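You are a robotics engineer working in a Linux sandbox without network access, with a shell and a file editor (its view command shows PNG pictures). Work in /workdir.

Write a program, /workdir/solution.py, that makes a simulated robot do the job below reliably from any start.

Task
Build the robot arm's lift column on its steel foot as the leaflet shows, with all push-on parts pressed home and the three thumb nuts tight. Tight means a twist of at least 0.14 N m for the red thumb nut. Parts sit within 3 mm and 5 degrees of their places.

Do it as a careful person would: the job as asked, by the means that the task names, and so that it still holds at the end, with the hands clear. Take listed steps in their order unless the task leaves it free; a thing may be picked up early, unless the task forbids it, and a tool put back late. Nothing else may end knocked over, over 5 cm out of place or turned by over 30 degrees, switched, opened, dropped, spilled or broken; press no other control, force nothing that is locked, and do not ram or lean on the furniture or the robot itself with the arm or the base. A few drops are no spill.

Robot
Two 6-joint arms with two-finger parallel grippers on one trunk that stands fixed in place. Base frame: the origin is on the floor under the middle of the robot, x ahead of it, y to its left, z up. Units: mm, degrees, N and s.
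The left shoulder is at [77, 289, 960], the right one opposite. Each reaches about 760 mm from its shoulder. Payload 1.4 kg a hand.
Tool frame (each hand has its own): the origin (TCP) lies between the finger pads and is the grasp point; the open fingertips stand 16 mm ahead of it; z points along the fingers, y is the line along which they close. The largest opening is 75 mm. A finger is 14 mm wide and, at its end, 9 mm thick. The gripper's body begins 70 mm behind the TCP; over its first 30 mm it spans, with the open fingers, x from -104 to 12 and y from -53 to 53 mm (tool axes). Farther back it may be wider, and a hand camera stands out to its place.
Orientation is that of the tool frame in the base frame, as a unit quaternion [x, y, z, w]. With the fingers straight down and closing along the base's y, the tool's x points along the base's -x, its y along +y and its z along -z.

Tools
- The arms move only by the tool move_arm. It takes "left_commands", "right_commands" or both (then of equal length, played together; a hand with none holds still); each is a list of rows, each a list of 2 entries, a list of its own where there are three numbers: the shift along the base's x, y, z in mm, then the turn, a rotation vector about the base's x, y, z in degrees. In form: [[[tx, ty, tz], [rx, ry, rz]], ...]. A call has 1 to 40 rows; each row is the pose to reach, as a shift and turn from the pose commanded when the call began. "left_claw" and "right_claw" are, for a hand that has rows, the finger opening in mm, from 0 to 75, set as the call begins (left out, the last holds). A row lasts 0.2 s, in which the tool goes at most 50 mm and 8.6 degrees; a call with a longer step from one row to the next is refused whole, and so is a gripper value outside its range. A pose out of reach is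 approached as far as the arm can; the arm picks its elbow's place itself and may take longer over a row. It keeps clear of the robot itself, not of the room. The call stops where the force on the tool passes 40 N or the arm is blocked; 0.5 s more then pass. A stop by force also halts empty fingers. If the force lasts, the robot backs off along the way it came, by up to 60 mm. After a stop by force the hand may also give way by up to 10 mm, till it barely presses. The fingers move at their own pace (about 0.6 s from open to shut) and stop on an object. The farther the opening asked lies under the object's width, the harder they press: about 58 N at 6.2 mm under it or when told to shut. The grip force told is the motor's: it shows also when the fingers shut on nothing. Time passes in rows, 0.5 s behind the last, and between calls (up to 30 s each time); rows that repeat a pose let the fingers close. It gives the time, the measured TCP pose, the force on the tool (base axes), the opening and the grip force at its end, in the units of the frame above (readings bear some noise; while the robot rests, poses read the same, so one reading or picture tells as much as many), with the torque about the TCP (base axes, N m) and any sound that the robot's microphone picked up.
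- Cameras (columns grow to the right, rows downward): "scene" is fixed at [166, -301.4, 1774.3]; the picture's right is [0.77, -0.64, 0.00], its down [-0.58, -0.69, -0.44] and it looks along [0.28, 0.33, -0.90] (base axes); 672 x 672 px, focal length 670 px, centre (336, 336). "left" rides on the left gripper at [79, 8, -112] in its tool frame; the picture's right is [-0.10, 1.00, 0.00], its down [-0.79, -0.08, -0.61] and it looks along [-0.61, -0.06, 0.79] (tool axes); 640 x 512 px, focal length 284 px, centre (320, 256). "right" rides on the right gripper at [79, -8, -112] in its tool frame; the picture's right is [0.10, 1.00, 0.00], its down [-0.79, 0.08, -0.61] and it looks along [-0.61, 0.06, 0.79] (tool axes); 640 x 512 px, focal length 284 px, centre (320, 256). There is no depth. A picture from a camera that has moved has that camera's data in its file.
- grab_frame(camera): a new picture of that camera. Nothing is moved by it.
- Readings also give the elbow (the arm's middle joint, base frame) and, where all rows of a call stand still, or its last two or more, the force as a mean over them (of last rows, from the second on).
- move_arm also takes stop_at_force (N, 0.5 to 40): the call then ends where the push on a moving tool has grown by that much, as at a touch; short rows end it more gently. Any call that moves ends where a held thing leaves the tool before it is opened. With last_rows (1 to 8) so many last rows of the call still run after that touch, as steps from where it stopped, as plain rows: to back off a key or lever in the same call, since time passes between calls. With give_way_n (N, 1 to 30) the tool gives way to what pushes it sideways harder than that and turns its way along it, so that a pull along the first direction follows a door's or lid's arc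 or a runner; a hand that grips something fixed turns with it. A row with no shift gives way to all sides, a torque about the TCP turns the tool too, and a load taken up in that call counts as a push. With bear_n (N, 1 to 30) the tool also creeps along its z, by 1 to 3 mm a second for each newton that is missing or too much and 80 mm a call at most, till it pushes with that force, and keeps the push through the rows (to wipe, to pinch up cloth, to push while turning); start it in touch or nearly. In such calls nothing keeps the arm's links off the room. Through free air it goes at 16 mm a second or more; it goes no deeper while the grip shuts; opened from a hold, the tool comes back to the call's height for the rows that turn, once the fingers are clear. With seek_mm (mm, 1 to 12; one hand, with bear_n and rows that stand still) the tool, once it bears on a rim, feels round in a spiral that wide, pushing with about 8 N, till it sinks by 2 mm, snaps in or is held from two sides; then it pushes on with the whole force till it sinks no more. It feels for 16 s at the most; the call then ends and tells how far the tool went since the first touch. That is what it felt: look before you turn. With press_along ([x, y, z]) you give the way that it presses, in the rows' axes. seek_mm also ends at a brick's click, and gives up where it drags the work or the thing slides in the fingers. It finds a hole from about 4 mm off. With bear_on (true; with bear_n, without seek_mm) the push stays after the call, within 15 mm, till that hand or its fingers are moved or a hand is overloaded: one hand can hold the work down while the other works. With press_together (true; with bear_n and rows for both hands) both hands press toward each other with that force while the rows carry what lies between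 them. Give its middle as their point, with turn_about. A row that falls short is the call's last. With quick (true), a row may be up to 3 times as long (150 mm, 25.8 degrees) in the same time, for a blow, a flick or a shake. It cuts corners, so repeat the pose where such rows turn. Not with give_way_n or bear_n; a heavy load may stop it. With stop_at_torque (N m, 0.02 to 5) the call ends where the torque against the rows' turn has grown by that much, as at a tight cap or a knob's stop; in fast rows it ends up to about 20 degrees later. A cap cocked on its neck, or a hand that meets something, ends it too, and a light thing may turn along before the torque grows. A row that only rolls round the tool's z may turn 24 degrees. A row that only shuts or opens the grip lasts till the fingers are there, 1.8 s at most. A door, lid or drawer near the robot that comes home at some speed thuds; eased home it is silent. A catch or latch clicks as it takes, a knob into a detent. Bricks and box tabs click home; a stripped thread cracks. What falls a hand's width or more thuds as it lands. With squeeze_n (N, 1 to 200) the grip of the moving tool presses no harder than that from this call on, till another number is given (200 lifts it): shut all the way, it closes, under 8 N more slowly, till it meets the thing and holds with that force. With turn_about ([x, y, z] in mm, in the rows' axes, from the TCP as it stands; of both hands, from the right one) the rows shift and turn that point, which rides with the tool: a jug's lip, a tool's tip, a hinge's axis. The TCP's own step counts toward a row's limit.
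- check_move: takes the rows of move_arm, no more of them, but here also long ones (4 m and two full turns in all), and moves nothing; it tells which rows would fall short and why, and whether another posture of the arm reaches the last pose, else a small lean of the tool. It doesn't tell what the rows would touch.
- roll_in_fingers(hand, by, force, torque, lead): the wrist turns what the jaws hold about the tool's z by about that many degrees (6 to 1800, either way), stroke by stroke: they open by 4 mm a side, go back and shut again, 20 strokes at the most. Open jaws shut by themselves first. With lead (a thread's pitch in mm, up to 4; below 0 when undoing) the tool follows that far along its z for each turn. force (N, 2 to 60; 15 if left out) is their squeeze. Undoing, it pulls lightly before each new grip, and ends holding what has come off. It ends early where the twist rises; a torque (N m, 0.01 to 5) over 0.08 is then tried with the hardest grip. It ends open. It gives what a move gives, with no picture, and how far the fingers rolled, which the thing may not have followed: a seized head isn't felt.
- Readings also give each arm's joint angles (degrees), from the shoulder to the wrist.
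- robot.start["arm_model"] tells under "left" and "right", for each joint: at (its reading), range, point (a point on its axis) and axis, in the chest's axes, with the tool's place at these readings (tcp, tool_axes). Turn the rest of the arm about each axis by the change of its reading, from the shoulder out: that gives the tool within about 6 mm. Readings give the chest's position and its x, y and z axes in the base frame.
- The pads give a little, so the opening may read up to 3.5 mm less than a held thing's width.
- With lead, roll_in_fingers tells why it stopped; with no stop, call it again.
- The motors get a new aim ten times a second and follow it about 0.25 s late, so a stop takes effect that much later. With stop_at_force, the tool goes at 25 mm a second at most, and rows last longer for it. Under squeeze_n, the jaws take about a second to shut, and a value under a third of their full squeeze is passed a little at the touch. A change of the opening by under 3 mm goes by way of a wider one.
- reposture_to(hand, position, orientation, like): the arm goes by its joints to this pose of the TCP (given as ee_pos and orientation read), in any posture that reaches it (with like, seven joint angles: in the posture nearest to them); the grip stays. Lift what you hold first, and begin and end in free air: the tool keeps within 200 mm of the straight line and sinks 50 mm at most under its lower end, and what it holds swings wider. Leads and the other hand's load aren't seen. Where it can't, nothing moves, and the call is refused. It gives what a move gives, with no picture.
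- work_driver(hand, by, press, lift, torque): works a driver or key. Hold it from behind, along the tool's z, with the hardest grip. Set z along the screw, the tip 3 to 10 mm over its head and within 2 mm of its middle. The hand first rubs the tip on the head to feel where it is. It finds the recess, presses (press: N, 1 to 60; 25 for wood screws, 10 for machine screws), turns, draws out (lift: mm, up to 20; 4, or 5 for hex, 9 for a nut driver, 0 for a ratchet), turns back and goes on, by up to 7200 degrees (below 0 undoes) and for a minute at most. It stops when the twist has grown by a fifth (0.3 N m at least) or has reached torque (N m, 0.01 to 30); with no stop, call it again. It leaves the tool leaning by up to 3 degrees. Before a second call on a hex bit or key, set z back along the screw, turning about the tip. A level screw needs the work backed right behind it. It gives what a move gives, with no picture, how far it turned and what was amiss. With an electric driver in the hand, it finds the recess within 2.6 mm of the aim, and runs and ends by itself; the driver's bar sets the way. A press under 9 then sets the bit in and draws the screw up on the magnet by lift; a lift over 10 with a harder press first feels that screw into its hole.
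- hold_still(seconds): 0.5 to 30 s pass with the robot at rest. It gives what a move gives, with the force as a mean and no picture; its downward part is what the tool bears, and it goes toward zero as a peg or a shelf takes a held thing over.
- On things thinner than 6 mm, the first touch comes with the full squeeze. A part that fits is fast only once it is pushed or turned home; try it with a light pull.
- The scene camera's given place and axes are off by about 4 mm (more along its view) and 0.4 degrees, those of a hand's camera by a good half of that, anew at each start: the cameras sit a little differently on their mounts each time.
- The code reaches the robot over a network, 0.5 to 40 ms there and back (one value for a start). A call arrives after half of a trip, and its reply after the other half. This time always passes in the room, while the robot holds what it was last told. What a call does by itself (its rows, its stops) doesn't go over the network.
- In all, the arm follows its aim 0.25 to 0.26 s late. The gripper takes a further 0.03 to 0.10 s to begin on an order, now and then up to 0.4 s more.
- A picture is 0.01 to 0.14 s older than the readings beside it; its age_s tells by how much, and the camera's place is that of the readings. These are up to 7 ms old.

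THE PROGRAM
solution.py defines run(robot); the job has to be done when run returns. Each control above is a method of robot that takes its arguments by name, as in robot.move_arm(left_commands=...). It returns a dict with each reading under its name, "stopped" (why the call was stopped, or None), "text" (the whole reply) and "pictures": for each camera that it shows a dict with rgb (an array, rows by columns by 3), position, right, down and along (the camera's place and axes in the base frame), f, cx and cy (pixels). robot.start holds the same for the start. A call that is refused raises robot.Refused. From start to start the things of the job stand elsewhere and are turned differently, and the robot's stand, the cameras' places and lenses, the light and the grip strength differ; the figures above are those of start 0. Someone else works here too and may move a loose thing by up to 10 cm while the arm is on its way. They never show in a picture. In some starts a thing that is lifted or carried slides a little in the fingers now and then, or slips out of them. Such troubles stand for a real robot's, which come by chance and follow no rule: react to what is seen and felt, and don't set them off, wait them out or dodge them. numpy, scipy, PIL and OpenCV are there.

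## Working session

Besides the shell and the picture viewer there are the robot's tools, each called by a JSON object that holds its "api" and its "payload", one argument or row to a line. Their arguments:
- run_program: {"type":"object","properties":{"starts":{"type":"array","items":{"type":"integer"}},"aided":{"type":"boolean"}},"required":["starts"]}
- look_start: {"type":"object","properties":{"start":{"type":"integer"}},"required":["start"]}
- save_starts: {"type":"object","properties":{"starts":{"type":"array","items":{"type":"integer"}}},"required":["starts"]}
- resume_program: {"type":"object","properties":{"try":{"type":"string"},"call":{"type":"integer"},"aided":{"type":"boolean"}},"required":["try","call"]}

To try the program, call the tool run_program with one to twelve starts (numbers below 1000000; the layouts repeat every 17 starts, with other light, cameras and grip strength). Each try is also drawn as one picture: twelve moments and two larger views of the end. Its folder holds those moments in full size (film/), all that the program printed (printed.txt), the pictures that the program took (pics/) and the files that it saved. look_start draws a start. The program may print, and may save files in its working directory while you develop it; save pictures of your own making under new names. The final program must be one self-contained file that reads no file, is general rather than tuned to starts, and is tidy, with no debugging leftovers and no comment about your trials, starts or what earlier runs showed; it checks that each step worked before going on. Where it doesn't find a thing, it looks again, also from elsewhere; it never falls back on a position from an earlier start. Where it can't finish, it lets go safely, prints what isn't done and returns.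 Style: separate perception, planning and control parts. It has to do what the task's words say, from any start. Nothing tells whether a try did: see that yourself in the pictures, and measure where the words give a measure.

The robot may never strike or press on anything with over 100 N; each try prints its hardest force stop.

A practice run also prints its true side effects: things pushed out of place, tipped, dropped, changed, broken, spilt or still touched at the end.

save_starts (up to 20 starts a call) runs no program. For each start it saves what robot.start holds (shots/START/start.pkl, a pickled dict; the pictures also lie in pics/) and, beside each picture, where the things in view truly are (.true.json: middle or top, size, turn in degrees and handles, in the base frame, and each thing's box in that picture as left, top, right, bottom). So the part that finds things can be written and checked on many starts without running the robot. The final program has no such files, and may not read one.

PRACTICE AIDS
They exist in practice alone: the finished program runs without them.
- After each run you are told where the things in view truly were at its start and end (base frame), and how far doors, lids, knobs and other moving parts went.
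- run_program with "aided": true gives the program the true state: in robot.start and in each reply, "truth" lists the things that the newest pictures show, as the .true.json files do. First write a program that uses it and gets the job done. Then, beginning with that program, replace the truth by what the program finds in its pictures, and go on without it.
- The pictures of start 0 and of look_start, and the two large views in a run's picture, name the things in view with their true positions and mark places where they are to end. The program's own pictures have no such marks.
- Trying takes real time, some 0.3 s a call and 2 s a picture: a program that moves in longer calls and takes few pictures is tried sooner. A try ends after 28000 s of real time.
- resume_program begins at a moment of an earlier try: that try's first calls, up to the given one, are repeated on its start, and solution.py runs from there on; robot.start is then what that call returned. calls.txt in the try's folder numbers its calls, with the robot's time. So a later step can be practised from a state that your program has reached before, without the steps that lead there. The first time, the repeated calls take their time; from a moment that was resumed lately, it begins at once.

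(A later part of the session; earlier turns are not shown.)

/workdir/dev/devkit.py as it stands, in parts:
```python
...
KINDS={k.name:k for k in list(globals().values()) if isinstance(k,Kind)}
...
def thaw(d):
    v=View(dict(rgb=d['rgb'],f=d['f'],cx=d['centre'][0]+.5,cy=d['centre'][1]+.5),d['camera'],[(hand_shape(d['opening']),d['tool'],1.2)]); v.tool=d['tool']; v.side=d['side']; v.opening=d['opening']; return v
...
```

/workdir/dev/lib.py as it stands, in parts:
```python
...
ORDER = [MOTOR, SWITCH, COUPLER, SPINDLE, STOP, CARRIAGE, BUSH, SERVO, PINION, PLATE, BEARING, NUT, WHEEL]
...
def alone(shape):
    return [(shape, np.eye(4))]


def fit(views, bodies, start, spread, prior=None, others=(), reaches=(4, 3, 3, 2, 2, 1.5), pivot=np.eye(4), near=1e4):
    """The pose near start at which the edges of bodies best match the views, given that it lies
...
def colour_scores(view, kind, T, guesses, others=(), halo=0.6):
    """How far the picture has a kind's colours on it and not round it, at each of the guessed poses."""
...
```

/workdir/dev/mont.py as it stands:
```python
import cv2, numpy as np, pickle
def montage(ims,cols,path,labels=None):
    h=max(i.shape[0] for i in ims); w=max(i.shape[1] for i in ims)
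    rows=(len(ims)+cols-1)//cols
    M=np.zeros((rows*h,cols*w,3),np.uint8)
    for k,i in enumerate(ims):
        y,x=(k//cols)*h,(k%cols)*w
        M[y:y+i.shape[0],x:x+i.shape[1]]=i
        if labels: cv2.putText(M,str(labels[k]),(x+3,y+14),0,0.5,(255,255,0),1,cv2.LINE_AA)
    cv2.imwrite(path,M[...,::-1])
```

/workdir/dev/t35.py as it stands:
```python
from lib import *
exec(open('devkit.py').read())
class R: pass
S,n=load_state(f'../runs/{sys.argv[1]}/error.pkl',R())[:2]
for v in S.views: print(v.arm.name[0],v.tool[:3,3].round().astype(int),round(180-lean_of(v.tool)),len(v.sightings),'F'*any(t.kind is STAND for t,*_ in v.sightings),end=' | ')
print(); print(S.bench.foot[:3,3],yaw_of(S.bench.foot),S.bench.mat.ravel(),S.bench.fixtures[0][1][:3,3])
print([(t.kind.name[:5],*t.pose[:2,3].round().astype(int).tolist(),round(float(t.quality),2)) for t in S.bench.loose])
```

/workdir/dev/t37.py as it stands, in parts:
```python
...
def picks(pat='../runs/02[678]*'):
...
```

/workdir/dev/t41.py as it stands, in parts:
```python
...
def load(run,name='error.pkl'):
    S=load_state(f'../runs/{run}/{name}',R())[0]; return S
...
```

```bash
cd /workdir/dev; cat > build.py <<'E'
import glob,sys
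def source(final=False):
    text='\n\n'.join(open(f).read().rstrip('\n')+'\n' for f in sorted(glob.glob('/workdir/src/[0-9]*.py')))
    return ''.join(l for l in text.splitlines(True) if not (final and l.rstrip().endswith('#dev')))
if __name__=='__main__':
    open('/workdir/dev/lib.py','w').write(source())
    if len(sys.argv)>1:
        final=sys.argv[1]=='final'
        extra='' if final else ''.join('\n\n'+open(f'/workdir/dev/{n}.py').read() for n in sys.argv[1:])
        open('/workdir/solution.py','w').write(source(final)+extra)
E
python build.py final; python -m pyflakes ../solution.py 2>&1 | head; python -c "
import ast;ast.parse(open('/workdir/solution.py').read())"; grep -n "log(\|tell(\|keep(\|truth" ../solution.py; python build.py devkit exp11; cp -r ../src ../tmp/src_031; cat cfg.json; cat ov.py; free -m
```

```text
python3.13: No module named pyflakes
{"steps":[0,19]}
import sys,re,glob
for r in sorted(glob.glob(f'/workdir/runs/{sys.argv[1]}*')):
    no=int(r.split('start')[-1]); print(f'\n## {no} (L{no%17})',end=' ')
    for l in open(r+'/log.txt'):
        if l.startswith('=='):
            m=re.match(r'== (\d+) .*t ([\d.]+)',l); i=int(m[1]); print(f'|{i}'+(f' t{float(m[2]):.0f}' if i in(0,99) else ''),end=' '); looks=0
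        elif l.startswith('ERR'): print('\n   ',l.strip()[:200],end='\n    ')
        elif 'missed' in l or 'FALSE' in l: print(l.strip()[:150],end=' ')
        else:
            if ' plan False' in l: print('R',end=' ')
            if m:=re.search(r'TROUBLE \w+\(.(.*).\)',l): print(f'<{m[1][:40]}>',end=' ')
            if m:=re.search(r'CUT.*w [\d.]+ (.*)',l): print(f'CUT({m[1][:30]})',end=' ')
            if 'TOUCH' in l: print('TOUCH',end=' ')
            if m:=re.search(r'FOOT MOVED (.*)',l): print('FOOT',[round(float(x)) for x in m[1].strip('[] ').split()[:2]],end=' ')
            if m:=re.search(r'pull (\S+) (\S+) (\S+)',l): print(f'p{float(m[2]):.0f}',end=' ')
            if re.search(r'swing.*(grew|torq)',l): print('T',end='')
            if m:=re.search(r'seen at (\S+) (\S+) (.*?) ?truth (.*)',l):
                t=re.match(r'\(\[(\S+) (\S+)\],\[(\S+) (\S+)\],(\S+),(\S+)\)',m[4]); o=''
                if abs(float(m[1]))>1.2 or float(m[2])<0.55: o+=f'h{float(m[1]):.1f}/{float(m[2]):.2f}'
                if m[3].strip(): o+='*' if m[3].strip()=='snap' else f'"{m[3].strip()[:30]}"'
                if t and (max(abs(float(t[1])),abs(float(t[2])))>2 or abs(float(t[3]))>1 or abs(int(t[5]))>2 or float(t[6])>2): o+=f'TRUE{m[4].strip()}'
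                if o: print(o,end=' ')
print()
               total        used        free      shared  buff/cache   available
Mem:            3987         358        3428          13         426        3629
Swap:              0           0           0
```

{"api": "run_program", "payload": {
  "starts": [82,83,84,88,92,93],
  "aided": true
}}

```text
start 82: the program ran to its end; ended at 1517 s after 780 calls; force stops 0; side effects: none; picture: runs/031_start82/film.png
truly, at the start (base frame, mm): column foot middle [435.0, 9.0, 838.0], turned -89.0 degrees; stepper motor middle [594.0, 101.0, 772.0], turned 74.0 degrees; orange carriage middle [409.0, 267.0, 751.0], turned 0.0 degrees; blue micro servo middle [606.0, -158.0, 758.0], turned 91.0 degrees; white top plate middle [568.0, 223.0, 749.0], turned -94.0 degrees; red-sealed ball bearing middle [643.0, -235.0, 746.0], turned -52.0 degrees; black bump stop middle [347.0, 160.0, 750.0], turned 90.0 degrees; flanged rod bearing middle [434.0, -151.0, 760.0], turned 9.0 degrees; black bump stop middle [407.0, -215.0, 750.0], turned 135.0 degrees; flanged rod bearing middle [544.0, -204.0, 760.0], turned 116.0 degrees; black bump stop middle [340.0, -284.0, 750.0], turned -7.0 degrees; flanged rod bearing middle [507.0, -303.0, 760.0], turned -45.0 degrees; blue shaft coupler middle [345.0, -105.0, 754.0], turned 170.0 degrees; threaded spindle middle [593.0, -45.0, 815.0], turned -90.0 degrees; limit switch module middle [552.0, -123.0, 755.0], turned 53.0 degrees; yellow pinion middle [449.0, -319.0, 748.0], turned -29.0 degrees
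truly, at the end (base frame, mm): column foot middle [435.0, 9.0, 838.0], turned -89.0 degrees; orange carriage middle [437.0, 9.0, 842.0], turned -88.0 degrees; blue micro servo middle [378.0, 7.0, 857.0], turned 91.0 degrees; white top plate middle [459.0, 9.0, 924.0], turned -89.0 degrees; red-sealed ball bearing middle [430.0, 9.0, 931.0], turned -46.0 degrees; flanged rod bearing middle [432.0, -49.0, 853.0], turned 136.0 degrees; black bump stop middle [432.0, -49.0, 825.0], turned 178.0 degrees; flanged rod bearing middle [488.0, 10.0, 853.0], turned 47.0 degrees; threaded spindle middle [430.0, 9.0, 881.0], turned -70.0 degrees; yellow pinion middle [378.0, 7.0, 875.0], turned 60.0 degrees; purple hand wheel middle [430.0, 9.0, 952.0], turned 33.0 degrees; red thumb nut middle [429.0, 67.0, 933.0], turned 85.0 degrees; red thumb nut middle [431.0, -49.0, 933.0], turned -93.0 degrees; red thumb nut middle [488.0, 10.0, 933.0], turned -32.0 degrees; wrist middle [508.0, -550.0, 997.0], turned to 0.0 degrees (shut 0.0, open 50.0); elbow middle [508.0, -550.0, 948.0], turned to 0.0 degrees (shut 0.0, open 80.0)
truly, parts that move: wrist turns from 0 (shut) to 50 (open) degrees: 0 at the start, 0 to 0 on the way, 0 at the end; elbow turns from 0 (shut) to 80 (open) degrees: 0 at the start, 0 to 0 on the way, 0 at the end

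start 83: the program ran to its end; ended at 338 s after 84 calls; force stops 0; side effects: none; picture: runs/031_start83/film.png
truly, at the start (base frame, mm): column foot middle [448.0, 10.0, 838.0], turned -90.0 degrees; stepper motor middle [591.0, 58.0, 772.0], turned -87.0 degrees; orange carriage middle [426.0, 225.0, 751.0], turned -101.0 degrees; blue micro servo middle [485.0, -245.0, 758.0], turned -70.0 degrees; white top plate middle [572.0, 225.0, 749.0], turned -90.0 degrees; red-sealed ball bearing middle [336.0, 37.0, 746.0], turned -31.0 degrees; black bump stop middle [390.0, -123.0, 750.0], turned -33.0 degrees; flanged rod bearing middle [589.0, -139.0, 760.0], turned -82.0 degrees; black bump stop middle [333.0, -242.0, 750.0], turned -23.0 degrees; flanged rod bearing middle [394.0, -255.0, 760.0], turned -103.0 degrees; black bump stop middle [385.0, -198.0, 750.0], turned 64.0 degrees; flanged rod bearing middle [565.0, -229.0, 760.0], turned -137.0 degrees; blue shaft coupler middle [486.0, -104.0, 754.0], turned -7.0 degrees; threaded spindle middle [593.0, -45.0, 815.0], turned -90.0 degrees; limit switch module middle [721.0, -289.0, 755.0], turned 32.0 degrees; yellow pinion middle [339.0, -71.0, 749.0], turned 93.0 degrees
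truly, at the end (base frame, mm): column foot middle [448.0, 10.0, 838.0], turned -90.0 degrees; stepper motor middle [591.0, 58.0, 772.0], turned -87.0 degrees; orange carriage middle [426.0, 225.0, 751.0], turned -101.0 degrees; blue micro servo middle [485.0, -245.0, 758.0], turned -70.0 degrees; white top plate middle [572.0, 225.0, 749.0], turned -90.0 degrees; red-sealed ball bearing middle [336.0, 37.0, 746.0], turned -31.0 degrees; black bump stop middle [390.0, -123.0, 750.0], turned -33.0 degrees; flanged rod bearing middle [589.0, -139.0, 760.0], turned -82.0 degrees; flanged rod bearing middle [394.0, -255.0, 760.0], turned -103.0 degrees; black bump stop middle [385.0, -198.0, 750.0], turned 64.0 degrees; flanged rod bearing middle [565.0, -229.0, 760.0], turned -137.0 degrees; blue shaft coupler middle [486.0, -104.0, 754.0], turned -7.0 degrees; threaded spindle middle [593.0, -45.0, 815.0], turned -90.0 degrees; limit switch module middle [721.0, -289.0, 755.0], turned 32.0 degrees; yellow pinion middle [339.0, -71.0, 749.0], turned 93.0 degrees; purple hand wheel middle [596.0, -1.0, 752.0], turned -167.0 degrees

start 84: the program ran to its end; ended at 1407 s after 690 calls; force stops 0; side effects: none; picture: runs/031_start84/film.png
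truly, at the start (base frame, mm): column foot middle [365.0, -29.0, 838.0], turned -88.0 degrees; stepper motor middle [554.0, -220.0, 772.0], turned 16.0 degrees; orange carriage middle [329.0, 189.0, 751.0], turned -51.0 degrees; blue micro servo middle [600.0, -308.0, 758.0], turned 165.0 degrees; white top plate middle [510.0, 176.0, 749.0], turned -89.0 degrees; red-sealed ball bearing middle [561.0, -144.0, 746.0], turned -101.0 degrees; black bump stop middle [323.0, -272.0, 750.0], turned -125.0 degrees; flanged rod bearing middle [269.0, -209.0, 760.0], turned 147.0 degrees; black bump stop middle [459.0, -313.0, 750.0], turned -79.0 degrees; flanged rod bearing middle [488.0, -121.0, 760.0], turned 136.0 degrees; black bump stop middle [535.0, -355.0, 750.0], turned 75.0 degrees; flanged rod bearing middle [430.0, -200.0, 760.0], turned -90.0 degrees; blue shaft coupler middle [375.0, -228.0, 754.0], turned -75.0 degrees; threaded spindle middle [543.0, -95.0, 815.0], turned -90.0 degrees; limit switch module middle [444.0, -358.0, 755.0], turned -49.0 degrees; yellow pinion middle [518.0, -300.0, 749.0], turned -17.0 degrees
truly, at the end (base frame, mm): column foot middle [365.0, -29.0, 838.0], turned -88.0 degrees; stepper motor middle [356.0, -29.0, 780.0], turned -88.0 degrees; orange carriage middle [367.0, -30.0, 842.0], turned -88.0 degrees; blue micro servo middle [308.0, -32.0, 857.0], turned -88.0 degrees; white top plate middle [389.0, -28.0, 924.0], turned -88.0 degrees; red-sealed ball bearing middle [360.0, -29.0, 931.0], turned -9.0 degrees; black bump stop middle [418.0, -27.0, 825.0], turned 88.0 degrees; flanged rod bearing middle [418.0, -27.0, 853.0], turned 45.0 degrees; black bump stop middle [361.0, -87.0, 825.0], turned 14.0 degrees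; flanged rod bearing middle [362.0, -87.0, 853.0], turned 118.0 degrees; black bump stop middle [358.0, 29.0, 825.0], turned 143.0 degrees; flanged rod bearing middle [358.0, 28.0, 853.0], turned -117.0 degrees; threaded spindle middle [359.0, -29.0, 881.0], turned -74.0 degrees; limit switch module middle [308.0, -31.0, 811.0], turned 92.0 degrees; yellow pinion middle [308.0, -32.0, 875.0], turned 148.0 degrees; purple hand wheel middle [687.0, -303.0, 752.0], turned 84.0 degrees

start 88: the program ran to its end; ended at 1808 s after 849 calls; force stops 0; side effects: none; picture: runs/031_start88/film.png
truly, at the start (base frame, mm): column foot middle [286.0, 44.0, 838.0], turned -93.0 degrees; stepper motor middle [426.0, 81.0, 772.0], turned 123.0 degrees; orange carriage middle [239.0, 251.0, 751.0], turned 102.0 degrees; blue micro servo middle [424.0, -302.0, 758.0], turned -12.0 degrees; white top plate middle [426.0, 227.0, 749.0], turned -90.0 degrees; red-sealed ball bearing middle [442.0, -190.0, 746.0], turned 120.0 degrees; black bump stop middle [362.0, -320.0, 750.0], turned 137.0 degrees; flanged rod bearing middle [197.0, -275.0, 760.0], turned -63.0 degrees; black bump stop middle [280.0, -114.0, 750.0], turned 11.0 degrees; flanged rod bearing middle [254.0, -260.0, 760.0], turned -12.0 degrees; black bump stop middle [297.0, -312.0, 750.0], turned -37.0 degrees; flanged rod bearing middle [369.0, -91.0, 760.0], turned 91.0 degrees; blue shaft coupler middle [261.0, -177.0, 754.0], turned -107.0 degrees; threaded spindle middle [443.0, -45.0, 815.0], turned -90.0 degrees; limit switch module middle [178.0, -225.0, 755.0], turned -12.0 degrees; yellow pinion middle [219.0, -79.0, 749.0], turned 128.0 degrees
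truly, at the end (base frame, mm): column foot middle [286.0, 45.0, 838.0], turned -93.0 degrees; stepper motor middle [278.0, 45.0, 780.0], turned -92.0 degrees; orange carriage middle [288.0, 44.0, 842.0], turned -93.0 degrees; blue micro servo middle [229.0, 48.0, 857.0], turned 87.0 degrees; white top plate middle [310.0, 43.0, 924.0], turned -93.0 degrees; red-sealed ball bearing middle [281.0, 45.0, 931.0], turned 168.0 degrees; flanged rod bearing middle [284.0, 102.0, 853.0], turned 82.0 degrees; flanged rod bearing middle [278.0, -13.0, 853.0], turned -81.0 degrees; black bump stop middle [278.0, -13.0, 825.0], turned -131.0 degrees; flanged rod bearing middle [339.0, 42.0, 853.0], turned 166.0 degrees; threaded spindle middle [281.0, 45.0, 881.0], turned -63.0 degrees; limit switch module middle [229.0, 48.0, 811.0], turned 87.0 degrees; yellow pinion middle [229.0, 48.0, 875.0], turned 83.0 degrees; purple hand wheel middle [281.0, 45.0, 952.0], turned 136.0 degrees; red thumb nut middle [339.0, 42.0, 933.0], turned 145.0 degrees; red thumb nut middle [284.0, 103.0, 933.0], turned 71.0 degrees

start 92: the program ran to its end; ended at 1263 s after 778 calls; force stops 0; side effects: lift bush is still touched; picture: runs/031_start92/film.png
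truly, at the start (base frame, mm): column foot middle [467.0, 21.0, 838.0], turned -94.0 degrees; stepper motor middle [597.0, 87.0, 772.0], turned 73.0 degrees; orange carriage middle [373.0, 237.0, 751.0], turned 132.0 degrees; blue micro servo middle [453.0, -122.0, 758.0], turned -34.0 degrees; white top plate middle [555.0, 277.0, 749.0], turned 96.0 degrees; red-sealed ball bearing middle [438.0, -240.0, 746.0], turned -13.0 degrees; black bump stop middle [436.0, -316.0, 750.0], turned -158.0 degrees; flanged rod bearing middle [568.0, -247.0, 760.0], turned 61.0 degrees; black bump stop middle [338.0, -97.0, 750.0], turned 66.0 degrees; flanged rod bearing middle [388.0, -242.0, 760.0], turned 51.0 degrees; black bump stop middle [345.0, 16.0, 750.0], turned -137.0 degrees; flanged rod bearing middle [565.0, -147.0, 760.0], turned -108.0 degrees; blue shaft coupler middle [510.0, -245.0, 754.0], turned -106.0 degrees; threaded spindle middle [593.0, -45.0, 815.0], turned -90.0 degrees; limit switch module middle [355.0, 66.0, 755.0], turned -51.0 degrees; yellow pinion middle [514.0, -113.0, 749.0], turned -55.0 degrees
truly, at the end (base frame, mm): column foot middle [468.0, 21.0, 838.0], turned -94.0 degrees; stepper motor middle [459.0, 22.0, 780.0], turned -94.0 degrees; orange carriage middle [470.0, 22.0, 842.0], turned -90.0 degrees; blue micro servo middle [453.0, -122.0, 758.0], turned -34.0 degrees; white top plate middle [555.0, 277.0, 749.0], turned 96.0 degrees; red-sealed ball bearing middle [438.0, -240.0, 746.0], turned -13.0 degrees; black bump stop middle [459.0, -36.0, 825.0], turned 85.0 degrees; flanged rod bearing middle [568.0, -247.0, 760.0], turned 61.0 degrees; black bump stop middle [521.0, 18.0, 825.0], turned 116.0 degrees; flanged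 rod bearing middle [404.0, -240.0, 760.0], turned 48.0 degrees; black bump stop middle [467.0, 79.0, 825.0], turned 57.0 degrees; flanged rod bearing middle [519.0, 18.0, 966.0], turned -15.0 degrees; blue shaft coupler middle [463.0, 22.0, 810.0], turned -25.0 degrees; threaded spindle middle [463.0, 22.0, 881.0], turned -80.0 degrees; limit switch module middle [411.0, 26.0, 812.0], turned -95.0 degrees; yellow pinion middle [514.0, -113.0, 749.0], turned -55.0 degrees

start 93: the program ran to its end; ended at 388 s after 217 calls; force stops 0; side effects: none; picture: runs/031_start93/film.png
truly, at the start (base frame, mm): column foot middle [448.0, 60.0, 838.0], turned -90.0 degrees; stepper motor middle [589.0, 143.0, 772.0], turned -88.0 degrees; orange carriage middle [377.0, 274.0, 751.0], turned -26.0 degrees; blue micro servo middle [396.0, -183.0, 758.0], turned 56.0 degrees; white top plate middle [581.0, 292.0, 749.0], turned -84.0 degrees; red-sealed ball bearing middle [451.0, -220.0, 746.0], turned -105.0 degrees; black bump stop middle [334.0, 100.0, 750.0], turned -2.0 degrees; flanged rod bearing middle [615.0, -218.0, 760.0], turned -68.0 degrees; black bump stop middle [356.0, -105.0, 750.0], turned -40.0 degrees; flanged rod bearing middle [543.0, -78.0, 760.0], turned 42.0 degrees; black bump stop middle [466.0, -269.0, 750.0], turned -88.0 degrees; flanged rod bearing middle [416.0, -76.0, 760.0], turned 168.0 degrees; blue shaft coupler middle [598.0, -98.0, 754.0], turned 13.0 degrees; threaded spindle middle [593.0, 5.0, 815.0], turned -90.0 degrees; limit switch module middle [529.0, -136.0, 755.0], turned -14.0 degrees; yellow pinion middle [597.0, -269.0, 748.0], turned -167.0 degrees
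truly, at the end (base frame, mm): column foot middle [448.0, 60.0, 838.0], turned -90.0 degrees; stepper motor middle [440.0, 60.0, 780.0], turned -90.0 degrees; orange carriage middle [377.0, 274.0, 751.0], turned -26.0 degrees; blue micro servo middle [396.0, -183.0, 758.0], turned 56.0 degrees; white top plate middle [581.0, 292.0, 749.0], turned -84.0 degrees; red-sealed ball bearing middle [451.0, -220.0, 746.0], turned -105.0 degrees; black bump stop middle [334.0, 100.0, 750.0], turned -2.0 degrees; flanged rod bearing middle [615.0, -218.0, 760.0], turned -68.0 degrees; black bump stop middle [356.0, -105.0, 750.0], turned -40.0 degrees; flanged rod bearing middle [543.0, -78.0, 760.0], turned 42.0 degrees; black bump stop middle [466.0, -269.0, 750.0], turned -88.0 degrees; flanged rod bearing middle [416.0, -76.0, 760.0], turned 168.0 degrees; blue shaft coupler middle [598.0, -98.0, 754.0], turned 13.0 degrees; threaded spindle middle [593.0, 5.0, 815.0], turned -90.0 degrees; limit switch module middle [498.0, -180.0, 754.0], turned 23.0 degrees; yellow pinion middle [597.0, -269.0, 748.0], turned -167.0 degrees
```

```bash
cd /workdir/dev; python ov.py 031; cat lg.py
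```

```text
## 82 (L14) |0 t161 R |1 * |2 * |3 * |4 |5 |6 |7 <it slipped out of the fingers> |8 |9 |10 |11 |12 h-1.5/0.52* |13 |14 |15 p6 TT|16 p5 TT|17 p6 TT|18 * |99 t1517 
## 83 (L15) |0 t89 R <it isn't where it was> R <it isn't where it was> R <it isn't where it was> R <it isn't where it was> R <it isn't where it was> R <it isn't where it was> R <it isn't where it was> R <it isn't where it was> R <it isn't where it was> R <it isn't where it was> 
    ERR Failure("it failed time and again: it isn't where it was") run:2469>fit_part:2335 t 338.4
    
## 84 (L16) |0 t90 |1 * |2 * |3 * |4 |5 |6 |7 |8 |9 |10 <it isn't where it was> |11 R |12 * |13 |14 |15 p6 TT|16 p5 TT|17 p6 TT|18 
    ERR Failure('it is out of reach') run:2469>fit_part:2322 t 1405.0
    
## 88 (L3) |0 t161 R |1 R * |2 * |3 * |4 |5 |6 |7 |8 |9 |10 h-0.6/0.54 |11 |12 CUT( ) h-0.7/0.10* |13 |14 |15 <it isn't where it was> p6 TT|16 CUT( ) CUT( ) <the left arm was stopped: row 3 (row 3: > CUT( ) CUT( ) <the left arm was stopped: row 3 (row 3: > CUT( ) CUT( ) <the left arm was stopped: row 3 (row 3: > R p6 TT|17 R p6 TT|18 * |99 t1808 
## 92 (L7) |0 t275 R |1 * |2 * |3 * |4 |5 |6 |7 TRUE([0.2 1.0],[0.0 18.0],3,0) |8 <it doesn't find its way in> <it doesn't find its way in> <it doesn't find its way in> <it doesn't find its way in> <it doesn't find its way in> <there is no place to put it down> <there is no place to put it down> <there is no place to put it down> <there is no place to put it down> <there is no place to put it down> 
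    ERR Failure('it failed time and again: there is no place to put it down') run:2469>fit_part:2335 t 1263.0
    
## 93 (L8) |0 t100 R |1 <it slipped out of the fingers> 
    ERR Failure("it can't be found") run:2469>fit_part:2319>stock:2303 t 388.3
    
import sys,re
lo,hi=(int(sys.argv[2]),int(sys.argv[3])) if len(sys.argv)>3 else (-1,99); on=lo<0; skip=sys.argv[4] if len(sys.argv)>4 else '^$'
out=''
for l in open(f'/workdir/runs/{sys.argv[1]}/log.txt'):
    l=re.sub(r' +',' ',l.rstrip()).replace('-0.0 ','0 ').replace('-0.0]','0]').replace('.0 ',' ').replace('.0]',']')
    m=re.match(r'== (\d+)',l)
    if m: on=lo<=int(m[1])<=hi
    if not on or re.search(skip,l): continue
    out+=l if re.match(r' k\d+$',l) else '\n'+l[:600]
print(out.strip())
```

```bash
cd /workdir/dev; python lg.py 031_start83 -1 0 | cut -c1-260 | head -30; echo; python lg.py 031_start93 1 1 | cut -c1-260; python t35.py 031_start84; python lg.py 031_start84 -1 -1 | cut -c1-400; ls ../runs/031_start83 ../runs/031_start93 | head -70
```

```text
spotted [438 9.3] -89.5
 spotted [440.6 7.6] -89.6
 19 limi 77 1/4 | err [0.6 3. ]
== 0 stepper motor (0, 0, 8) call 34 t 88.6 cpu 43
 plan False left merit 13.2 tilt 51 grip (0,0,26) 42 drop 0 stroke 0 heading -20 t 88.6
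 pick fit 0.35 [0.1 0.4 0.5 0.2 0.2 0.7] k1
 TROUBLE Trouble("it isn't where it was") fit_part:2324>pick:2250>lose:2231
 plan False left merit 15.8 tilt 51 grip (0,0,26) 42 drop 0 stroke 0 heading -40 t 117.4
 pick fit 0.35 [0.9 -1.2 -0.2 -0.2 -0.2 0.6] k2
 TROUBLE Trouble("it isn't where it was") fit_part:2324>pick:2250>lose:2231
 plan False left merit 15.7 tilt 51 grip (0,0,26) 42 drop 0 stroke 0 heading -40 t 139.9
 pick fit 0.33 [0.8 -0.9 -0.3 -0.1 0 0.3] k3
 TROUBLE Trouble("it isn't where it was") fit_part:2324>pick:2250>lose:2231
 plan False left merit 16 tilt 51 grip (0,0,26) 42 drop 0 stroke 0 heading -40 t 163.2
 pick fit 0.34 [1 -0.6 -0.5 0 0.4 -0.3] k4
 TROUBLE Trouble("it isn't where it was") fit_part:2324>pick:2250>lose:2231
 plan False left merit 15.8 tilt 51 grip (0,0,26) 42 drop 0 stroke 0 heading -40 t 190.5
 pick fit 0.34 [1 -0.8 -0.2 -0.1 -0.1 0.8] k5
 TROUBLE Trouble("it isn't where it was") fit_part:2324>pick:2250>lose:2231
 plan False left merit 15.9 tilt 51 grip (0,0,26) 42 drop 0 stroke 0 heading -40 t 223.8
 pick fit 0.39 [0.6 -0.5 -0.1 -0.1 -0.2 1] k6
 TROUBLE Trouble("it isn't where it was") fit_part:2324>pick:2250>lose:2231
 plan False left merit 15.8 tilt 51 grip (0,0,26) 42 drop 0 stroke 0 heading -40 t 247.6
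 pick fit 0.33 [0.8 -0.7 0 0.1 -0.2 1.1] k7
 TROUBLE Trouble("it isn't where it was") fit_part:2324>pick:2250>lose:2231
 plan False left merit 15.6 tilt 51 grip (0,0,26) 42 drop 0 stroke 0 heading -40 t 269.4
 pick fit 0.35 [1.1 -0.6 -0.1 -0.3 0 0.4] k8
 TROUBLE Trouble("it isn't where it was") fit_part:2324>pick:2250>lose:2231
 plan False left merit 15.2 tilt 51 grip (0,0,26) 42 drop 0 stroke 0 heading -40 t 290.9
 pick fit 0.35 [0.9 -0.8 0.7 -0.1 0.1 -0.1] k9

== 1 limit switch (0, -52, 56) call 80 t 180.1 cpu 83
 plan True right merit 28.6 tilt 32 grip (0,0,13.5) 19.4 drop 0 stroke 0 heading 0.98 t 180.1
 pick fit 0.90 [-0.4 0.3 -0.1 0.1 0.1 0.4] k9
 pick fit 0.80 [-0.1 0.3 -0.1 0 0 0.3] k10
 hold [0 0.1 -0.3 0 0 0]
 shut c88 F [3.7 1 0.4] w 18.5
 SLIP at [537. -83. 912.] stopped in row 9 (right hand): the held thing left the tool; the commanded pose is now the measured one c90 F [-4.8 -1.1 -0.4] w 0.00 stopped in row 9 (right hand): the held thing left
 foot 0.00 0 [0 0 0 0 0 0] ([448 60 838],-90.0,0)
 foot 0.77 1144 [-0.6 2.4 0.7 0 0.2 -0.2] ([448 60 838],-90.0,0)
 TROUBLE Slipped('it slipped out of the fingers') fit_part:2326>put_on:2308>run:1961>travel:1746>run:1635>drive:1646>send:1622>take:1595
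ERR Failure("it can't be found") run:2469>fit_part:2319>stock:2303 t 388.3
l [ 335   92 1011] 16 2 F | l [ 314  282 1021] 5 2 F | l [475 259 996] 27 2  | l [475  36 992] 28 1  | l [ 278  -20 1011] 17 6 F | r [ 340 -100 1002] 14 7 F | r [ 313 -287 1014] 3 9 F | r [ 448 -266 1026] 26 7  | r [ 462 -103 1029] 26 4  | r [ 285   14 1003] 15 3 F | r [268 -85 885] 32 3 F | r [276   9 946] 19 2 F | l [268 -63 953] 19 3 F | l [274  31 904] 39 2 F | r [ 454 -356  839] 14 9  | r [ 278 -203  839] 14 5 F | r [ 533 -167  927] 14 7 F | r [ 439 -195  841] 14 6 F | 
[363.35 -31.95 742.  ] -88.01873175310311 [ 256. -368.  798.  280.] [604.06 -43.72 742.  ]
[('hand ', 690, -307, 0.96)]
spotted [345.1 -24.5] -88.6
 spotted [343.6 -38.1] -88.4
 19 | err [0.7 1.7]
../runs/031_start83:
calls.txt
error.pkl
film
film.png
k001_pick.pkl
k002_pick.pkl
k003_pick.pkl
k004_pick.pkl
k005_pick.pkl
k006_pick.pkl
k007_pick.pkl
k008_pick.pkl
k009_pick.pkl
k010_pick.pkl
log.txt
pics
printed.txt
solution.py
state0.pkl

../runs/031_start93:
calls.txt
error.pkl
film
film.png
k001_pick.pkl
k002_pick.pkl
k003_pick.pkl
k004_pick.pkl
k005_sense.pkl
k006_sense.pkl
k007_sense.pkl
k008_done.pkl
k009_pick.pkl
k010_pick.pkl
log.txt
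pics
printed.txt
solution.py
state0.pkl
state1.pkl
```

```bash
cd /workdir/dev; python lg.py 031_start92 7 8 | cut -c1-330 | head -75; cat kv.py t54.py t41.py
```

```text
== 7 carriage (0, 0, 91) call 368 t 647.8 cpu 215
 plan True left merit 24.3 tilt -10 grip (-37.7,0.00,3) 36.3 drop 45 stroke 0 heading 85.4 t 647.8
 pick fit 0.76 [1 0.5 -0.7 0.1 -0.1 0.1] k41
 pick fit 0.68 [0.1 0.2 -0.2 0.1 -0.1 0] k42
 hold [-0.8 0 1.2 0 -0.2 0]
 shut c377 F [0.2 -1 0] w 35.0
 vantage 1.06 11
 anchor (0.84,0.58) [0.4 1.5 -0.1] [-0.4 -0.5 0.1] held 0.58 [-0.4 -0.2 0.9 0.5 -0.1 0.1] slid 0.56 [-0.4 -0.2 1 0.5 -0.2 0.1] k43
 off [-3.7 -1.9 6.8 -0.7 0.3 -0.1] truth ([-3.2 -1.2],[127 147],-1,0)
 anchor (0.89,0.56) [0.1 1.8 0.1] [-0.2 -0.3 0.1] held 0.56 [-0.4 -0.2 0.8 0.5 -0.2 0.1] slid 0.56 [-0.4 -0.2 0.8 0.5 -0.2 0.1] k44
 off [-0.2 -0.2 -0.4 0.1 0.4 0.3] truth ([0.9 0.1],[120 140],0,1)
 112:112 [-0.1 0.2] 0.40 ; 45:47.6 [-0.1 -0.6] 1.90 ; anchor (0.84,0.58) [0.3 0.9 0.2] [1.3 -0.3 0.1] k45
 on column -0.30 [-0.9 0.3 0 -0.4 -0.7 2.6] 0.61 1.00 501 ((-0.01,0.78))
 seen at -0.01 0.78 truth ([0.2 1],[0 18],3,0)
 foot 0.54 766 [1.7 -0.3 -0.3 0 -0.2 0] ([467 21 838],-94.0,0)
== 8 rod bearing (0, 58, 93) call 392 t 700.9 cpu 233
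 plan True right merit 26.6 tilt 45 grip (0,0,24) 18.6 drop 0 stroke 0 heading 85.4 t 700.9
 pick fit 0.73 [0.2 0.9 0.1 0 -0.5 0] k46
 pick fit 0.62 [0.1 -0.6 0 0.2 -0.1 0] k47
 hold [0.5 0 0.7 0 -0.6 0]
 shut c399 F [-0.2 -0.4 0.9] w 17.4
 vantage 0.56 11
 anchor (0.46,0.61) [-1.7 0.4 0.2] [0.9 0.2 -0.5] held 0.64 [-0.7 0.7 0.7 -0.1 0.7 0] slid 0.64 [-0.7 0.6 0.7 -0.1 1 0] k48
 off [-2.2 1.6 9.1 -0.1 0.9 0] truth ([2.4 -1.7],[110 147],0,1)
 anchor (0.43,0.58) [0.4 -1.8 -1.2] [1.1 0.2 0] held 0.66 [-0.9 0.5 1 0 0.7 0] slid 0.68 [-0.8 0.5 1 0.1 0.9 0] k49
 off [-1.7 -1.7 -1.5 -0.1 -0.2 0] truth ([2.2 1.3],[100 137],0,1)
 anchor (0.45,0.60) [-0.2 -0.7 -1.3] [0.6 0.2 -0.4] held 0.64 [-1.3 0.5 1.2 0.1 0.5 0] slid 0.62 [-1.2 0.5 1.2 0.1 0.8 0] k50
 off [0.1 1.1 -0.5 0.2 0.1 0] truth ([0.4 -0.8],[101 138],0,1)
 93:93 [-0.6 -0.4] -1.90 ; 87:86.9 [-0.6 0.3] 2.2 ; 76:76.6 [0 0.1] 0.40 ; 21:23.5 [-0.4 -0.3] 1.20 ; 10:14.9 [-0.9 0.3] 5 ; 10:14.9 [-0.9 -0.4] 6.9 ; 10:15.3 [-2 1] 5 ; 10:14.8 [-0.3 0.8] 7.2 ; anchor (0.46,0.52) [1 -1.3 -0.3] [2.4 6.5 0.5] held 0.56 [-4.2 0.7 2.2 -0.2 -0.5 0] slid 0.55 [-4.6 0.6 2.4 -0.2 -1.2 0] k51
 off [-2.4 -0.2 4.5 -0.1 -1.2 0] truth ([0.3 0.1],[22 59],0,0)
 anchor (0.39,0.56) [1.6 -2.6 -0.7] [2.1 6.3 -0.6] held 0.61 [-4.5 0.5 2.4 0.1 -0.9 0] slid 0.63 [-4.9 0.5 2.5 0.1 -1.8 0] k52
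 off [-2.8 -0.2 -2.3 0.7 -0.9 0] truth ([0.3 0.1],[17 54],0,1)
 anchor (0.38,0.61) [1.9 -3.3 -1.9] [0.6 0 0.1] held 0.59 [-1 0.7 1 0.1 0 0] slid 0.61 [-1 0.7 1 0.1 -0.2 0] k53
 off [-0.6 -0.4 -4.3 -0.2 2 0] truth ([0.3 0.1],[16 53],0,1)
 anchor (0.47,0.58) [2.4 -4.1 -1.6] [0.7 -0.1 0.2] held 0.70 [-1 0.7 1 0 -0.5 0] slid 0.72 [-1.1 0.7 1 0.1 -0.9 0] k54
 off [0 -0.3 1 -0.2 -0.1 0] truth ([0.3 0.1],[20 57],0,1)
 10:14.8 [-0.2 0.1] 4.9 ; 10:15 [-0.3 1] 2.9 ; 10:14.7 [-0.3 -1.4] 6.2 ; 10:14.8 [1.5 -1.4] 4.3 ; anchor (0.38,0.58) [1.8 -3.2 -2.8] [0.6 -0.8 0] held 0.64 [-0.9 0.6 1.1 0.3 0 0] slid 0.63 [-1 0.6 1.1 0.3 -0.3 0] k55
 off [0.6 -0.4 2.6 -0.1 -0.3 0] truth ([0.3 0.1],[23 60],0,1)
 10:14 [-1.5 -0.5] 0.50 ; 10:14 [0.2 -1.5] 3.9 ; 10:14.3 [2 -0.1] 3.9 ; 10:15.1 [-0.9 2.4] 1.40 ; 10:14.1 [-1.3 -1.1] 3 ; 10:15.4 [1.6 1] 2.4 ; 10:14.3 [-1.2 1] 1.80 ; 10:14.9 [1.2 -1.2] 3 ; 111:118.2 [1 7.7] -3.7 ; foot 0.60 279 [-1.7 3.9 -2.2 0.2 0.4 3.8] ([467 21 838],-94.0,0)
 foot 0.49 311 [-0.7 -0.7 -0.3 -0.2 -0.1 0.3] ([467 21 838],-94.0,0)
 TROUBLE Trouble("it doesn't find its way in") fit_part:2326>put_on:2308>run:1966>work_on:2040>pass_gate:2054
 set down c473 d [4.6 0.4] F [0.1 0.1 2.5] w 17.3
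 plan True right merit 25.4 tilt 51 grip (0,0,29) 18.6 drop 0 stroke 0 heading 85.4 t 819.7
 pick fit 0.68 [0 0.7 -1.1 0.2 -0.3 0] k56
 pick fit 0.69 [0.6 0.3 0.2 -0.1 -0.1 0] k57
 hold [1 0 1 0 -0.9 0]
 shut c481 F [1 -0.2 0.5] w 17.6
 vantage 0.52 11
 anchor (0.49,0.63) [1.4 -3 -0.3] [-0.1 -1.4 0.5] held 0.65 [-1.7 0.8 0.5 -0.1 0.7 0] slid 0.64 [-2.3 0.8 0.3 -0.2 -3.1 0] k58
 off [-5.6 -2.1 8.6 0.3 0.8 0] truth ([6.2 1.6],[110 147],0,1)
 anchor (0.47,0.58) [0.5 -1 0] [0.3 -1.3 0.6] held 0.66 [-1.8 0.6 0.6 0.1 1.1 0] slid 0.67 [-1.6 0.6 0.6 0.1 1.5 0] k59
 off [1.2 1.1 0.5 0.3 0.2 0] truth ([-0.6 -0.9],[102 138],0,0)
 anchor (0.46,0.56) [0.6 -1.3 -0.4] [0.2 -1.3 0.8] held 0.71 [-1.8 0.7 0.7 0 0.7 0] slid 0.71 [-1.8 0.7 0.7 0 0.8 0] k60
 off [-0.2 0.3 -1.1 0.1 -0.5 0] truth ([0.3 0.1],[101 137],0,0)
 93:93.9 [-0.6 -0.5] 1.10 ; 87:88.1 [-0.3 0.3] 0.40 ; 76:76.6 [0.2 -0.4] 0.40 ; 21:24 [-0.1 0.1] 0.40 ; 10:15.4 [-0.1 0.7] 5.7 ; 10:15.2 [-0.6 -0.1] 5.7 ; 10:15.1 [-1.1 1.1] 3.6 ; 10:15 [0.3 1.1] 4.9 ; anchor (0.42,0.58) [0.7 -1.1 -2] [0.2 -1.1 0.4] held 0.62 [-2.3 0.5 1 0.5 0.4 0] slid 0.62 [-2.3 0.5 0.9 0.5 0.6 0] k61
 off [0.2 0.3 2.9 0.6 -1.1 0] truth ([0.3 0.1],[23 60],0,1)
 anchor (0.41,0.58) [0.9 -1.2 -1] [0.2 -1.2 0.4] held 0.64 [-2.1 0.6 0.9 0.6 0.3 0] slid 0.64 [-2 0.6 0.9 0.6 0.6 0] k62
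 off [0.1 -0.1 2.4 0.2 -0.1 0] truth ([0.3 0.1],[23 59],0,1)
 10:14.5 [-0.1 0.6] 7.4 ; 10:15 [-0.8 3] 6.3 ; 10:14.6 [-2 1.4] 6.5 ; 10:14.7 [-0.2 1.7] 7 ; anchor (0.38,0.59) [2.2 -2.9 -1.2] [0.5 -0.7 0.4] held 0.69 [-1.8 0.8 0.7 0.5 0.7 0] slid 0.67 [-1.7 0.7 0.7 0.5 1.3 0] k63
 off [-0.4 -0.1 1.5 0.1 0.8 0] truth ([0.3 0.1],[21 58],0,1)
 10:14.1 [-2 0.6] 7.3 ; 10:14 [0.4 -1.9] 9.7 ; 10:14.3 [2 -0.3] 6.3 ; 10:14.4 [-0.6 1.8] 5.2 ; 10:14 [-0.6 -1.8] 7.7 ; 10:14.3 [1 2] 4.1 ; 10:14.3 [-1.5 1.9] 5.7 ; 10:13.7 [1.5 -1.3] 7.8 ; 111:109.5 [0.3 -0.2] -3 ; foot 0.60 287 [0.3 -0.4 -0.2 0 -0.3 0] ([467 21 838],-94.0,0)
 TROUBLE Trouble("it doesn't find its way in") fit_part:2326>put_on:2308>run:1966>work_on:2040>pass_gate:2054
 set down c546 d [3 0.8] F [0.1 -0.1 2.9] w 17.4
 plan True right merit 23.6 tilt 45 grip (0,0,24) 18.6 drop 0 stroke 0 heading 85.4 t 923.4
 pick fit 0.74 [0.6 0.2 0.8 -0.1 -0.4 0] k64
 pick fit 0.61 [0.3 0.1 -0.7 0.2 -0.2 0] k65
 hold [-0.5 0 -0.1 0 -0.7 0]
 shut c554 F [-0.3 -0.2 0.5] w 17.2
 vantage 0.56 11
 anchor (0.42,0.60) [-1.4 -0.8 -0.2] [0.8 -0.3 -0.3] held 0.59 [0.3 0.6 0.5 -0.1 0.8 0] slid 0.60 [-0.1 0.6 0.3 -0.2 -0.5 0] k66
 off [-0.9 0.1 8.2 0 0.8 0] truth ([1.3 0.2],[110 146],0,1)
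 anchor (0.38,0.59) [0.2 -1.9 -1.1] [0.8 -0.3 -0.2] held 0.62 [0.1 0.5 0.8 0.2 0.6 0] slid 0.61 [-0.4 0.5 0.7 0.2 -1.4 0] k67
 off [-1 -1 -2.4 0.6 -0.5 0] truth ([1.2 1.2],[100 136],0,1)
 93:94 [-0.5 0.1] -2.1 ; 87:87.6 [0.1 -0.3] 1.00 ; 76:77.3 [0.1 -0.4] 1.30 ; 21:23.8 [-0.4 -0.2] 1.20 ; 10:15.2 [-0.5 -0.2] 2.8 ; 10:15 [-0.6 -0.6] 6.3 ; 10:15 [-2.1 1.3] 4.9 ; 10:15.1 [0.2 0.4] 6.4 ; anchor (0.45,0.61) [0.6 -1.4 -0.5] [0.6 0 -0.3] held 0.68 [-0.3 0.6 1 0.1 0.6 0] slid 0.68 [-0.1 0.6 0.9 0 1.2 0] k68
 off [-0.4 -0.3 4.7 -0.2 -0.1 0] truth ([0.3 0.1],[23 60],0,1)
from lib import *
from mont import montage
import glob
exec(open('devkit.py').read())
def kept(run,n):
    d=pickle.load(open(glob.glob(f'../runs/{run}/k{n:03d}_*.pkl')[0],'rb')); return [thaw(v) for v in d['views']],[(KINDS[a].shape,T) for a,T in d['items']]
if __name__=='__main__':
    run=sys.argv[1]; half=int(sys.argv[2]); scale=float(sys.argv[3]); over=sys.argv[4]=='o'; ims=[]; lab=[]
    for n in sys.argv[5:]:
        V,items=kept(run,int(n.split(':')[0]))
        for j,v in enumerate(V):
            if ':' in n and j!=int(n.split(':')[1]): continue
            crop=around(v,apply(items[0][1],[(0,0,10)])[0],half) if half else None
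            ims.append(draw(v,items if over else [],scale,crop)); lab.append(f'{n}/{j}')
    montage(ims,min(len(ims),max(1,int(1500//ims[0].shape[1]))),'../tmp/a.png',lab)
from t41 import *
from PIL import Image
def survey_views(run,name='state1.pkl'):
    S=load(run,name); out=[]
    pics={}
    for f in sorted(glob.glob(f'../runs/{run}/pics/*t.json'))[:90]:
        j=json.load(open(f)); pics[f]=np.array(j.get('position',j.get('pos',[0,0,0])))
    for v in S.views:
        f=min(pics,key=lambda f:np.linalg.norm(pics[f]-v.read_camera[:3,3]))
        if np.linalg.norm(pics[f]-v.read_camera[:3,3])<0.3:
            v.rgb=np.array(Image.open(f[:-4]+'png').convert('RGB')); out.append(v)
    return S,out
def face(w=210,L=297,a=60,z0=2):
    x,z=L*np.cos(np.radians(a)),z0+L*np.sin(np.radians(a))
    c=[(0,-w,z0),(0,w,z0),(x,w,z),(x,-w,z)]
    return Shape(hulls=[np.vstack([np.add(c,(1,0,-.5)),np.add(c,(3,0,-1.5))])],lines=list(zip(c,c[1:]+c[:1])))
if __name__=='__main__':
    S,V=survey_views(sys.argv[1]); print(len(V),len(S.views)); T=S.bench.fixtures[0][1]; F=face()
    V=sorted(V,key=lambda v:-len(v.outline(alone(F),T)[0]))[:4]
    montage([draw(v,[(F,T)],1.2) for v in V],2,'../tmp/a.png',['']*4)
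from kv import *
class R: pass
def load(run,name='error.pkl'):
    S=load_state(f'../runs/{run}/{name}',R())[0]; return S
def table(S,kind,seat,thing):
    b=S.bench; ter=b.terrain(); t2=b.terrain(without=thing); rows=[]
    for arm,(grip,tilt,hold) in product(S.hands.arms,holds_of(kind)):
        m,goal,drop,_=best_place(ter,arm,kind,b.foot@pose(seat),grip,hold); p=best_pick(t2,arm,thing,grip,hold)[0]
        rows.append((m,p,arm.name[0],grip.point,grip.width,tilt,round(yaw_of(hold)),drop))
    print('place',[(round(r[0]),round(r[1]),*r[2:]) for r in sorted(rows,key=lambda r:-r[0])[:8] if r[0]>-50])
    print('pick',[(round(r[0]),round(r[1]),*r[2:]) for r in sorted(rows,key=lambda r:-r[1])[:8] if r[1]>-50])
if __name__=='__main__':
    S=load('028_start71'); b=S.bench
    table(S,MOTOR,MOTOR.seats[0],[t for t in b.loose if t.kind is MOTOR][0])
    sw=[t for t in json.load(open('../shots/3/pics/000_scene.true.json'))['things']+json.load(open('../shots/3/pics/000_right.true.json'))['things'] if 'switch' in t['name']][0]; print(sw)
    t=Thing(SWITCH,hinge(2,sw['yaw'],(171,-226,TABLE))); b.loose.append(t); b.built.append((MOTOR.shape,pose(MOTOR.seats[0])))
    table(S,SWITCH,SWITCH.seats[0],t)
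    S=load('028_start79'); b=S.bench; print(b.fixtures[0][1][:3,3],b.mat.ravel())
    for k in (SERVO,PINION): table(S,k,k.seats[0],[t for t in b.loose if t.kind is k][0])
```

```bash
cd /workdir/dev; python kv.py 031_start83 150 2 o 1 2; cp ../tmp/a.png ../tmp/b.png; python - <<'E'
from PIL import Image
import glob
f=sorted(glob.glob('/workdir/runs/031_start93/pics/*.png')); print(len(f),[x.split('/')[-1] for x in f[-30:]])
print(sorted(glob.glob('/workdir/runs/031_start93/film/*')))
E
```

```text
99 ['184_left.png', '186_left.png', '188_left.png', '190_left.png', '192_left.png', '194_left.png', '198_right.png', '200_right.png', '202_right.png', '204_right.png', '206_right.png', '208_right.png', '210_right.png', '212_right.png', '214_right.png', '216_right.png', '219_right.png', '221_right.png', '223_right.png', '225_right.png', '227_right.png', '230_left.png', '232_left.png', '235_left.png', '237_left.png', '239_left.png', '241_left.png', '243_left.png', '245_left.png', '247_left.png']
['/workdir/runs/031_start93/film/00_0s.png', '/workdir/runs/031_start93/film/01_18s.png', '/workdir/runs/031_start93/film/02_63s.png', '/workdir/runs/031_start93/film/03_77s.png', '/workdir/runs/031_start93/film/04_94s.png', '/workdir/runs/031_start93/film/05_130s.png', '/workdir/runs/031_start93/film/06_163s.png', '/workdir/runs/031_start93/film/07_199s.png', '/workdir/runs/031_start93/film/08_238s.png', '/workdir/runs/031_start93/film/09_266s.png', '/workdir/runs/031_start93/film/10_337s.png', '/workdir/runs/031_start93/film/11_388s.png']
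```

View /workdir/tmp/b.png

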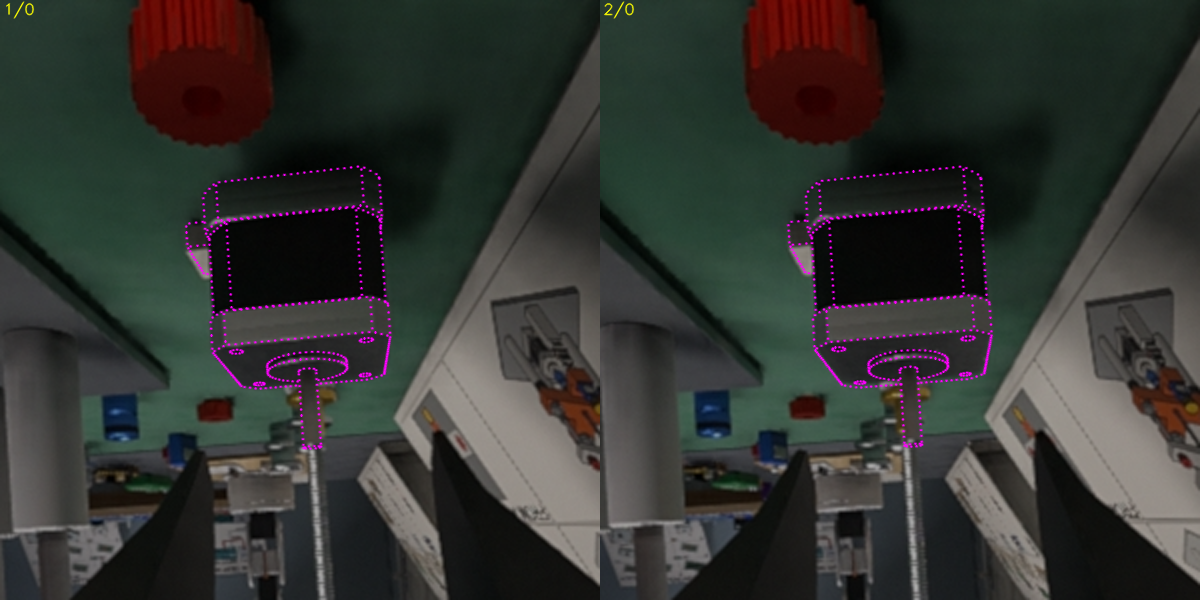

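```bash
cd /workdir/dev; cat > t60.py <<'E'
from kv import *
import os
rows=[]
for run in sorted(glob.glob('../runs/0[23][018]_*')):
    run=os.path.basename(run)
    if run[:3] not in('028','030','031'): continue
    for f in sorted(glob.glob(f'../runs/{run}/k*_pick.pkl')):
        d=pickle.load(open(f,'rb')); v=thaw(d['views'][0]); name,T=d['items'][0]; k=KINDS[name]
        r=fit([v],alone(k.shape),T,[.1]*6,None,[],(1.5,)); c=colour_scores(v,k,T,T[None])[0]
        rows.append((run,os.path.basename(f)[:4],name,r.quality,c,r.edges))
pickle.dump(rows,open('../tmp/picks.pkl','wb'))
for k in ORDER:
    R=[r for r in rows if r[2]==k.name]; e=np.array([r[3] for r in R]); c=np.array([r[4] for r in R])
    print(k.name,len(R),'edge',np.percentile(e,(0,5,20,50)).round(2),'col',np.percentile(c,(0,5,20,50)).round(2),[(r[0][2:3]+r[0][-2:],r[1],round(r[3],2),round(r[4],2)) for r in R if r[3]*r[4]<0.25][:12])
E
timeout 550 python t60.py | sed 's/np.float64//g'; python - <<'E'
from PIL import Image
import json,glob,numpy as np,cv2
from mont import montage
ims=[];lab=[]
for f in sorted(glob.glob('/workdir/runs/031_start93/pics/*t.json')):
    n=int(f.split('/')[-1][:3])
    if n<118: continue
    j=json.load(open(f)); p=np.array([498,-180,752])-j['position']; z=p@j['along']; u=(p@j['right'])/z*284+320; v=(p@j['down'])/z*284+256
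    if z>0 and 40<u<600 and 40<v<472 and np.linalg.norm(p)<260:
        im=np.array(Image.open(f[:-4]+'png').convert('RGB')); u,v=int(u),int(v); ims.append(cv2.resize(im[v-40:v+40,u-40:u+40],None,fx=3.5,fy=3.5,interpolation=cv2.INTER_CUBIC)); lab.append(f'{n} {np.linalg.norm(p):.0f}')
print(len(ims)); montage(ims[:10],5,'../tmp/a.png',lab[:10])
E
```

```text
stepper motor 60 edge [0.06 0.49 0.57 0.68] col [0.   0.2  0.79 0.94] [('078', 'k001', (0.06), (0.0)), ('183', 'k001', (0.6), (0.2)), ('183', 'k002', (0.57), (0.22)), ('183', 'k003', (0.56), (0.2)), ('183', 'k004', (0.59), (0.2)), ('183', 'k005', (0.55), (0.21)), ('183', 'k006', (0.58), (0.26)), ('183', 'k007', (0.52), (0.21)), ('183', 'k008', (0.52), (0.23)), ('183', 'k009', (0.55), (0.21)), ('183', 'k010', (0.51), (0.2))]
limit switch 30 edge [0.   0.   0.72 0.83] col [0.25 0.25 0.73 0.89] [('071', 'k008', (0.0), (0.25)), ('071', 'k009', (0.0), (0.25)), ('071', 'k010', (0.0), (0.25))]
shaft coupler 21 edge [0.65 0.78 0.79 0.85] col [0.72 0.74 0.86 0.92] []
spindle 20 edge [0.6  0.65 0.7  0.8 ] col [0.94 0.95 0.96 1.  ] []
bump stop 58 edge [0.6  0.71 0.79 0.86] col [0.64 0.79 0.88 0.94] []
carriage 22 edge [0.74 0.74 0.77 0.83] col [0.12 0.51 0.63 0.73] [('184', 'k041', (0.78), (0.12))]
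rod bearing 70 edge [0.   0.18 0.54 0.62] col [0.   0.23 0.73 0.88] [('870', 'k048', (0.26), (0.21)), ('870', 'k049', (0.12), (0.31)), ('879', 'k042', (0.23), (0.27)), ('879', 'k047', (0.23), (0.26)), ('074', 'k062', (0.49), (0.49)), ('079', 'k057', (0.15), (0.06)), ('081', 'k049', (0.0), (0.0)), ('184', 'k055', (0.13), (0.03))]
servo 19 edge [0.51 0.64 0.72 0.79] col [0.55 0.78 0.9  0.94] []
pinion 15 edge [0.5  0.51 0.57 0.67] col [0.69 0.71 0.9  0.97] []
top plate 16 edge [0.61 0.61 0.62 0.69] col [0.36 0.39 0.48 0.63] []
ball bearing 15 edge [0.06 0.48 0.76 0.79] col [0.25 0.54 0.87 0.94] [('868', 'k071', (0.06), (0.25))]
thumb nut 55 edge [0.07 0.75 0.85 0.92] col [0.   0.88 0.9  0.97] [('188', 'k080', (0.07), (0.0))]
hand wheel 12 edge [0.42 0.5  0.57 0.62] col [0.73 0.82 0.95 0.97] []
3
```

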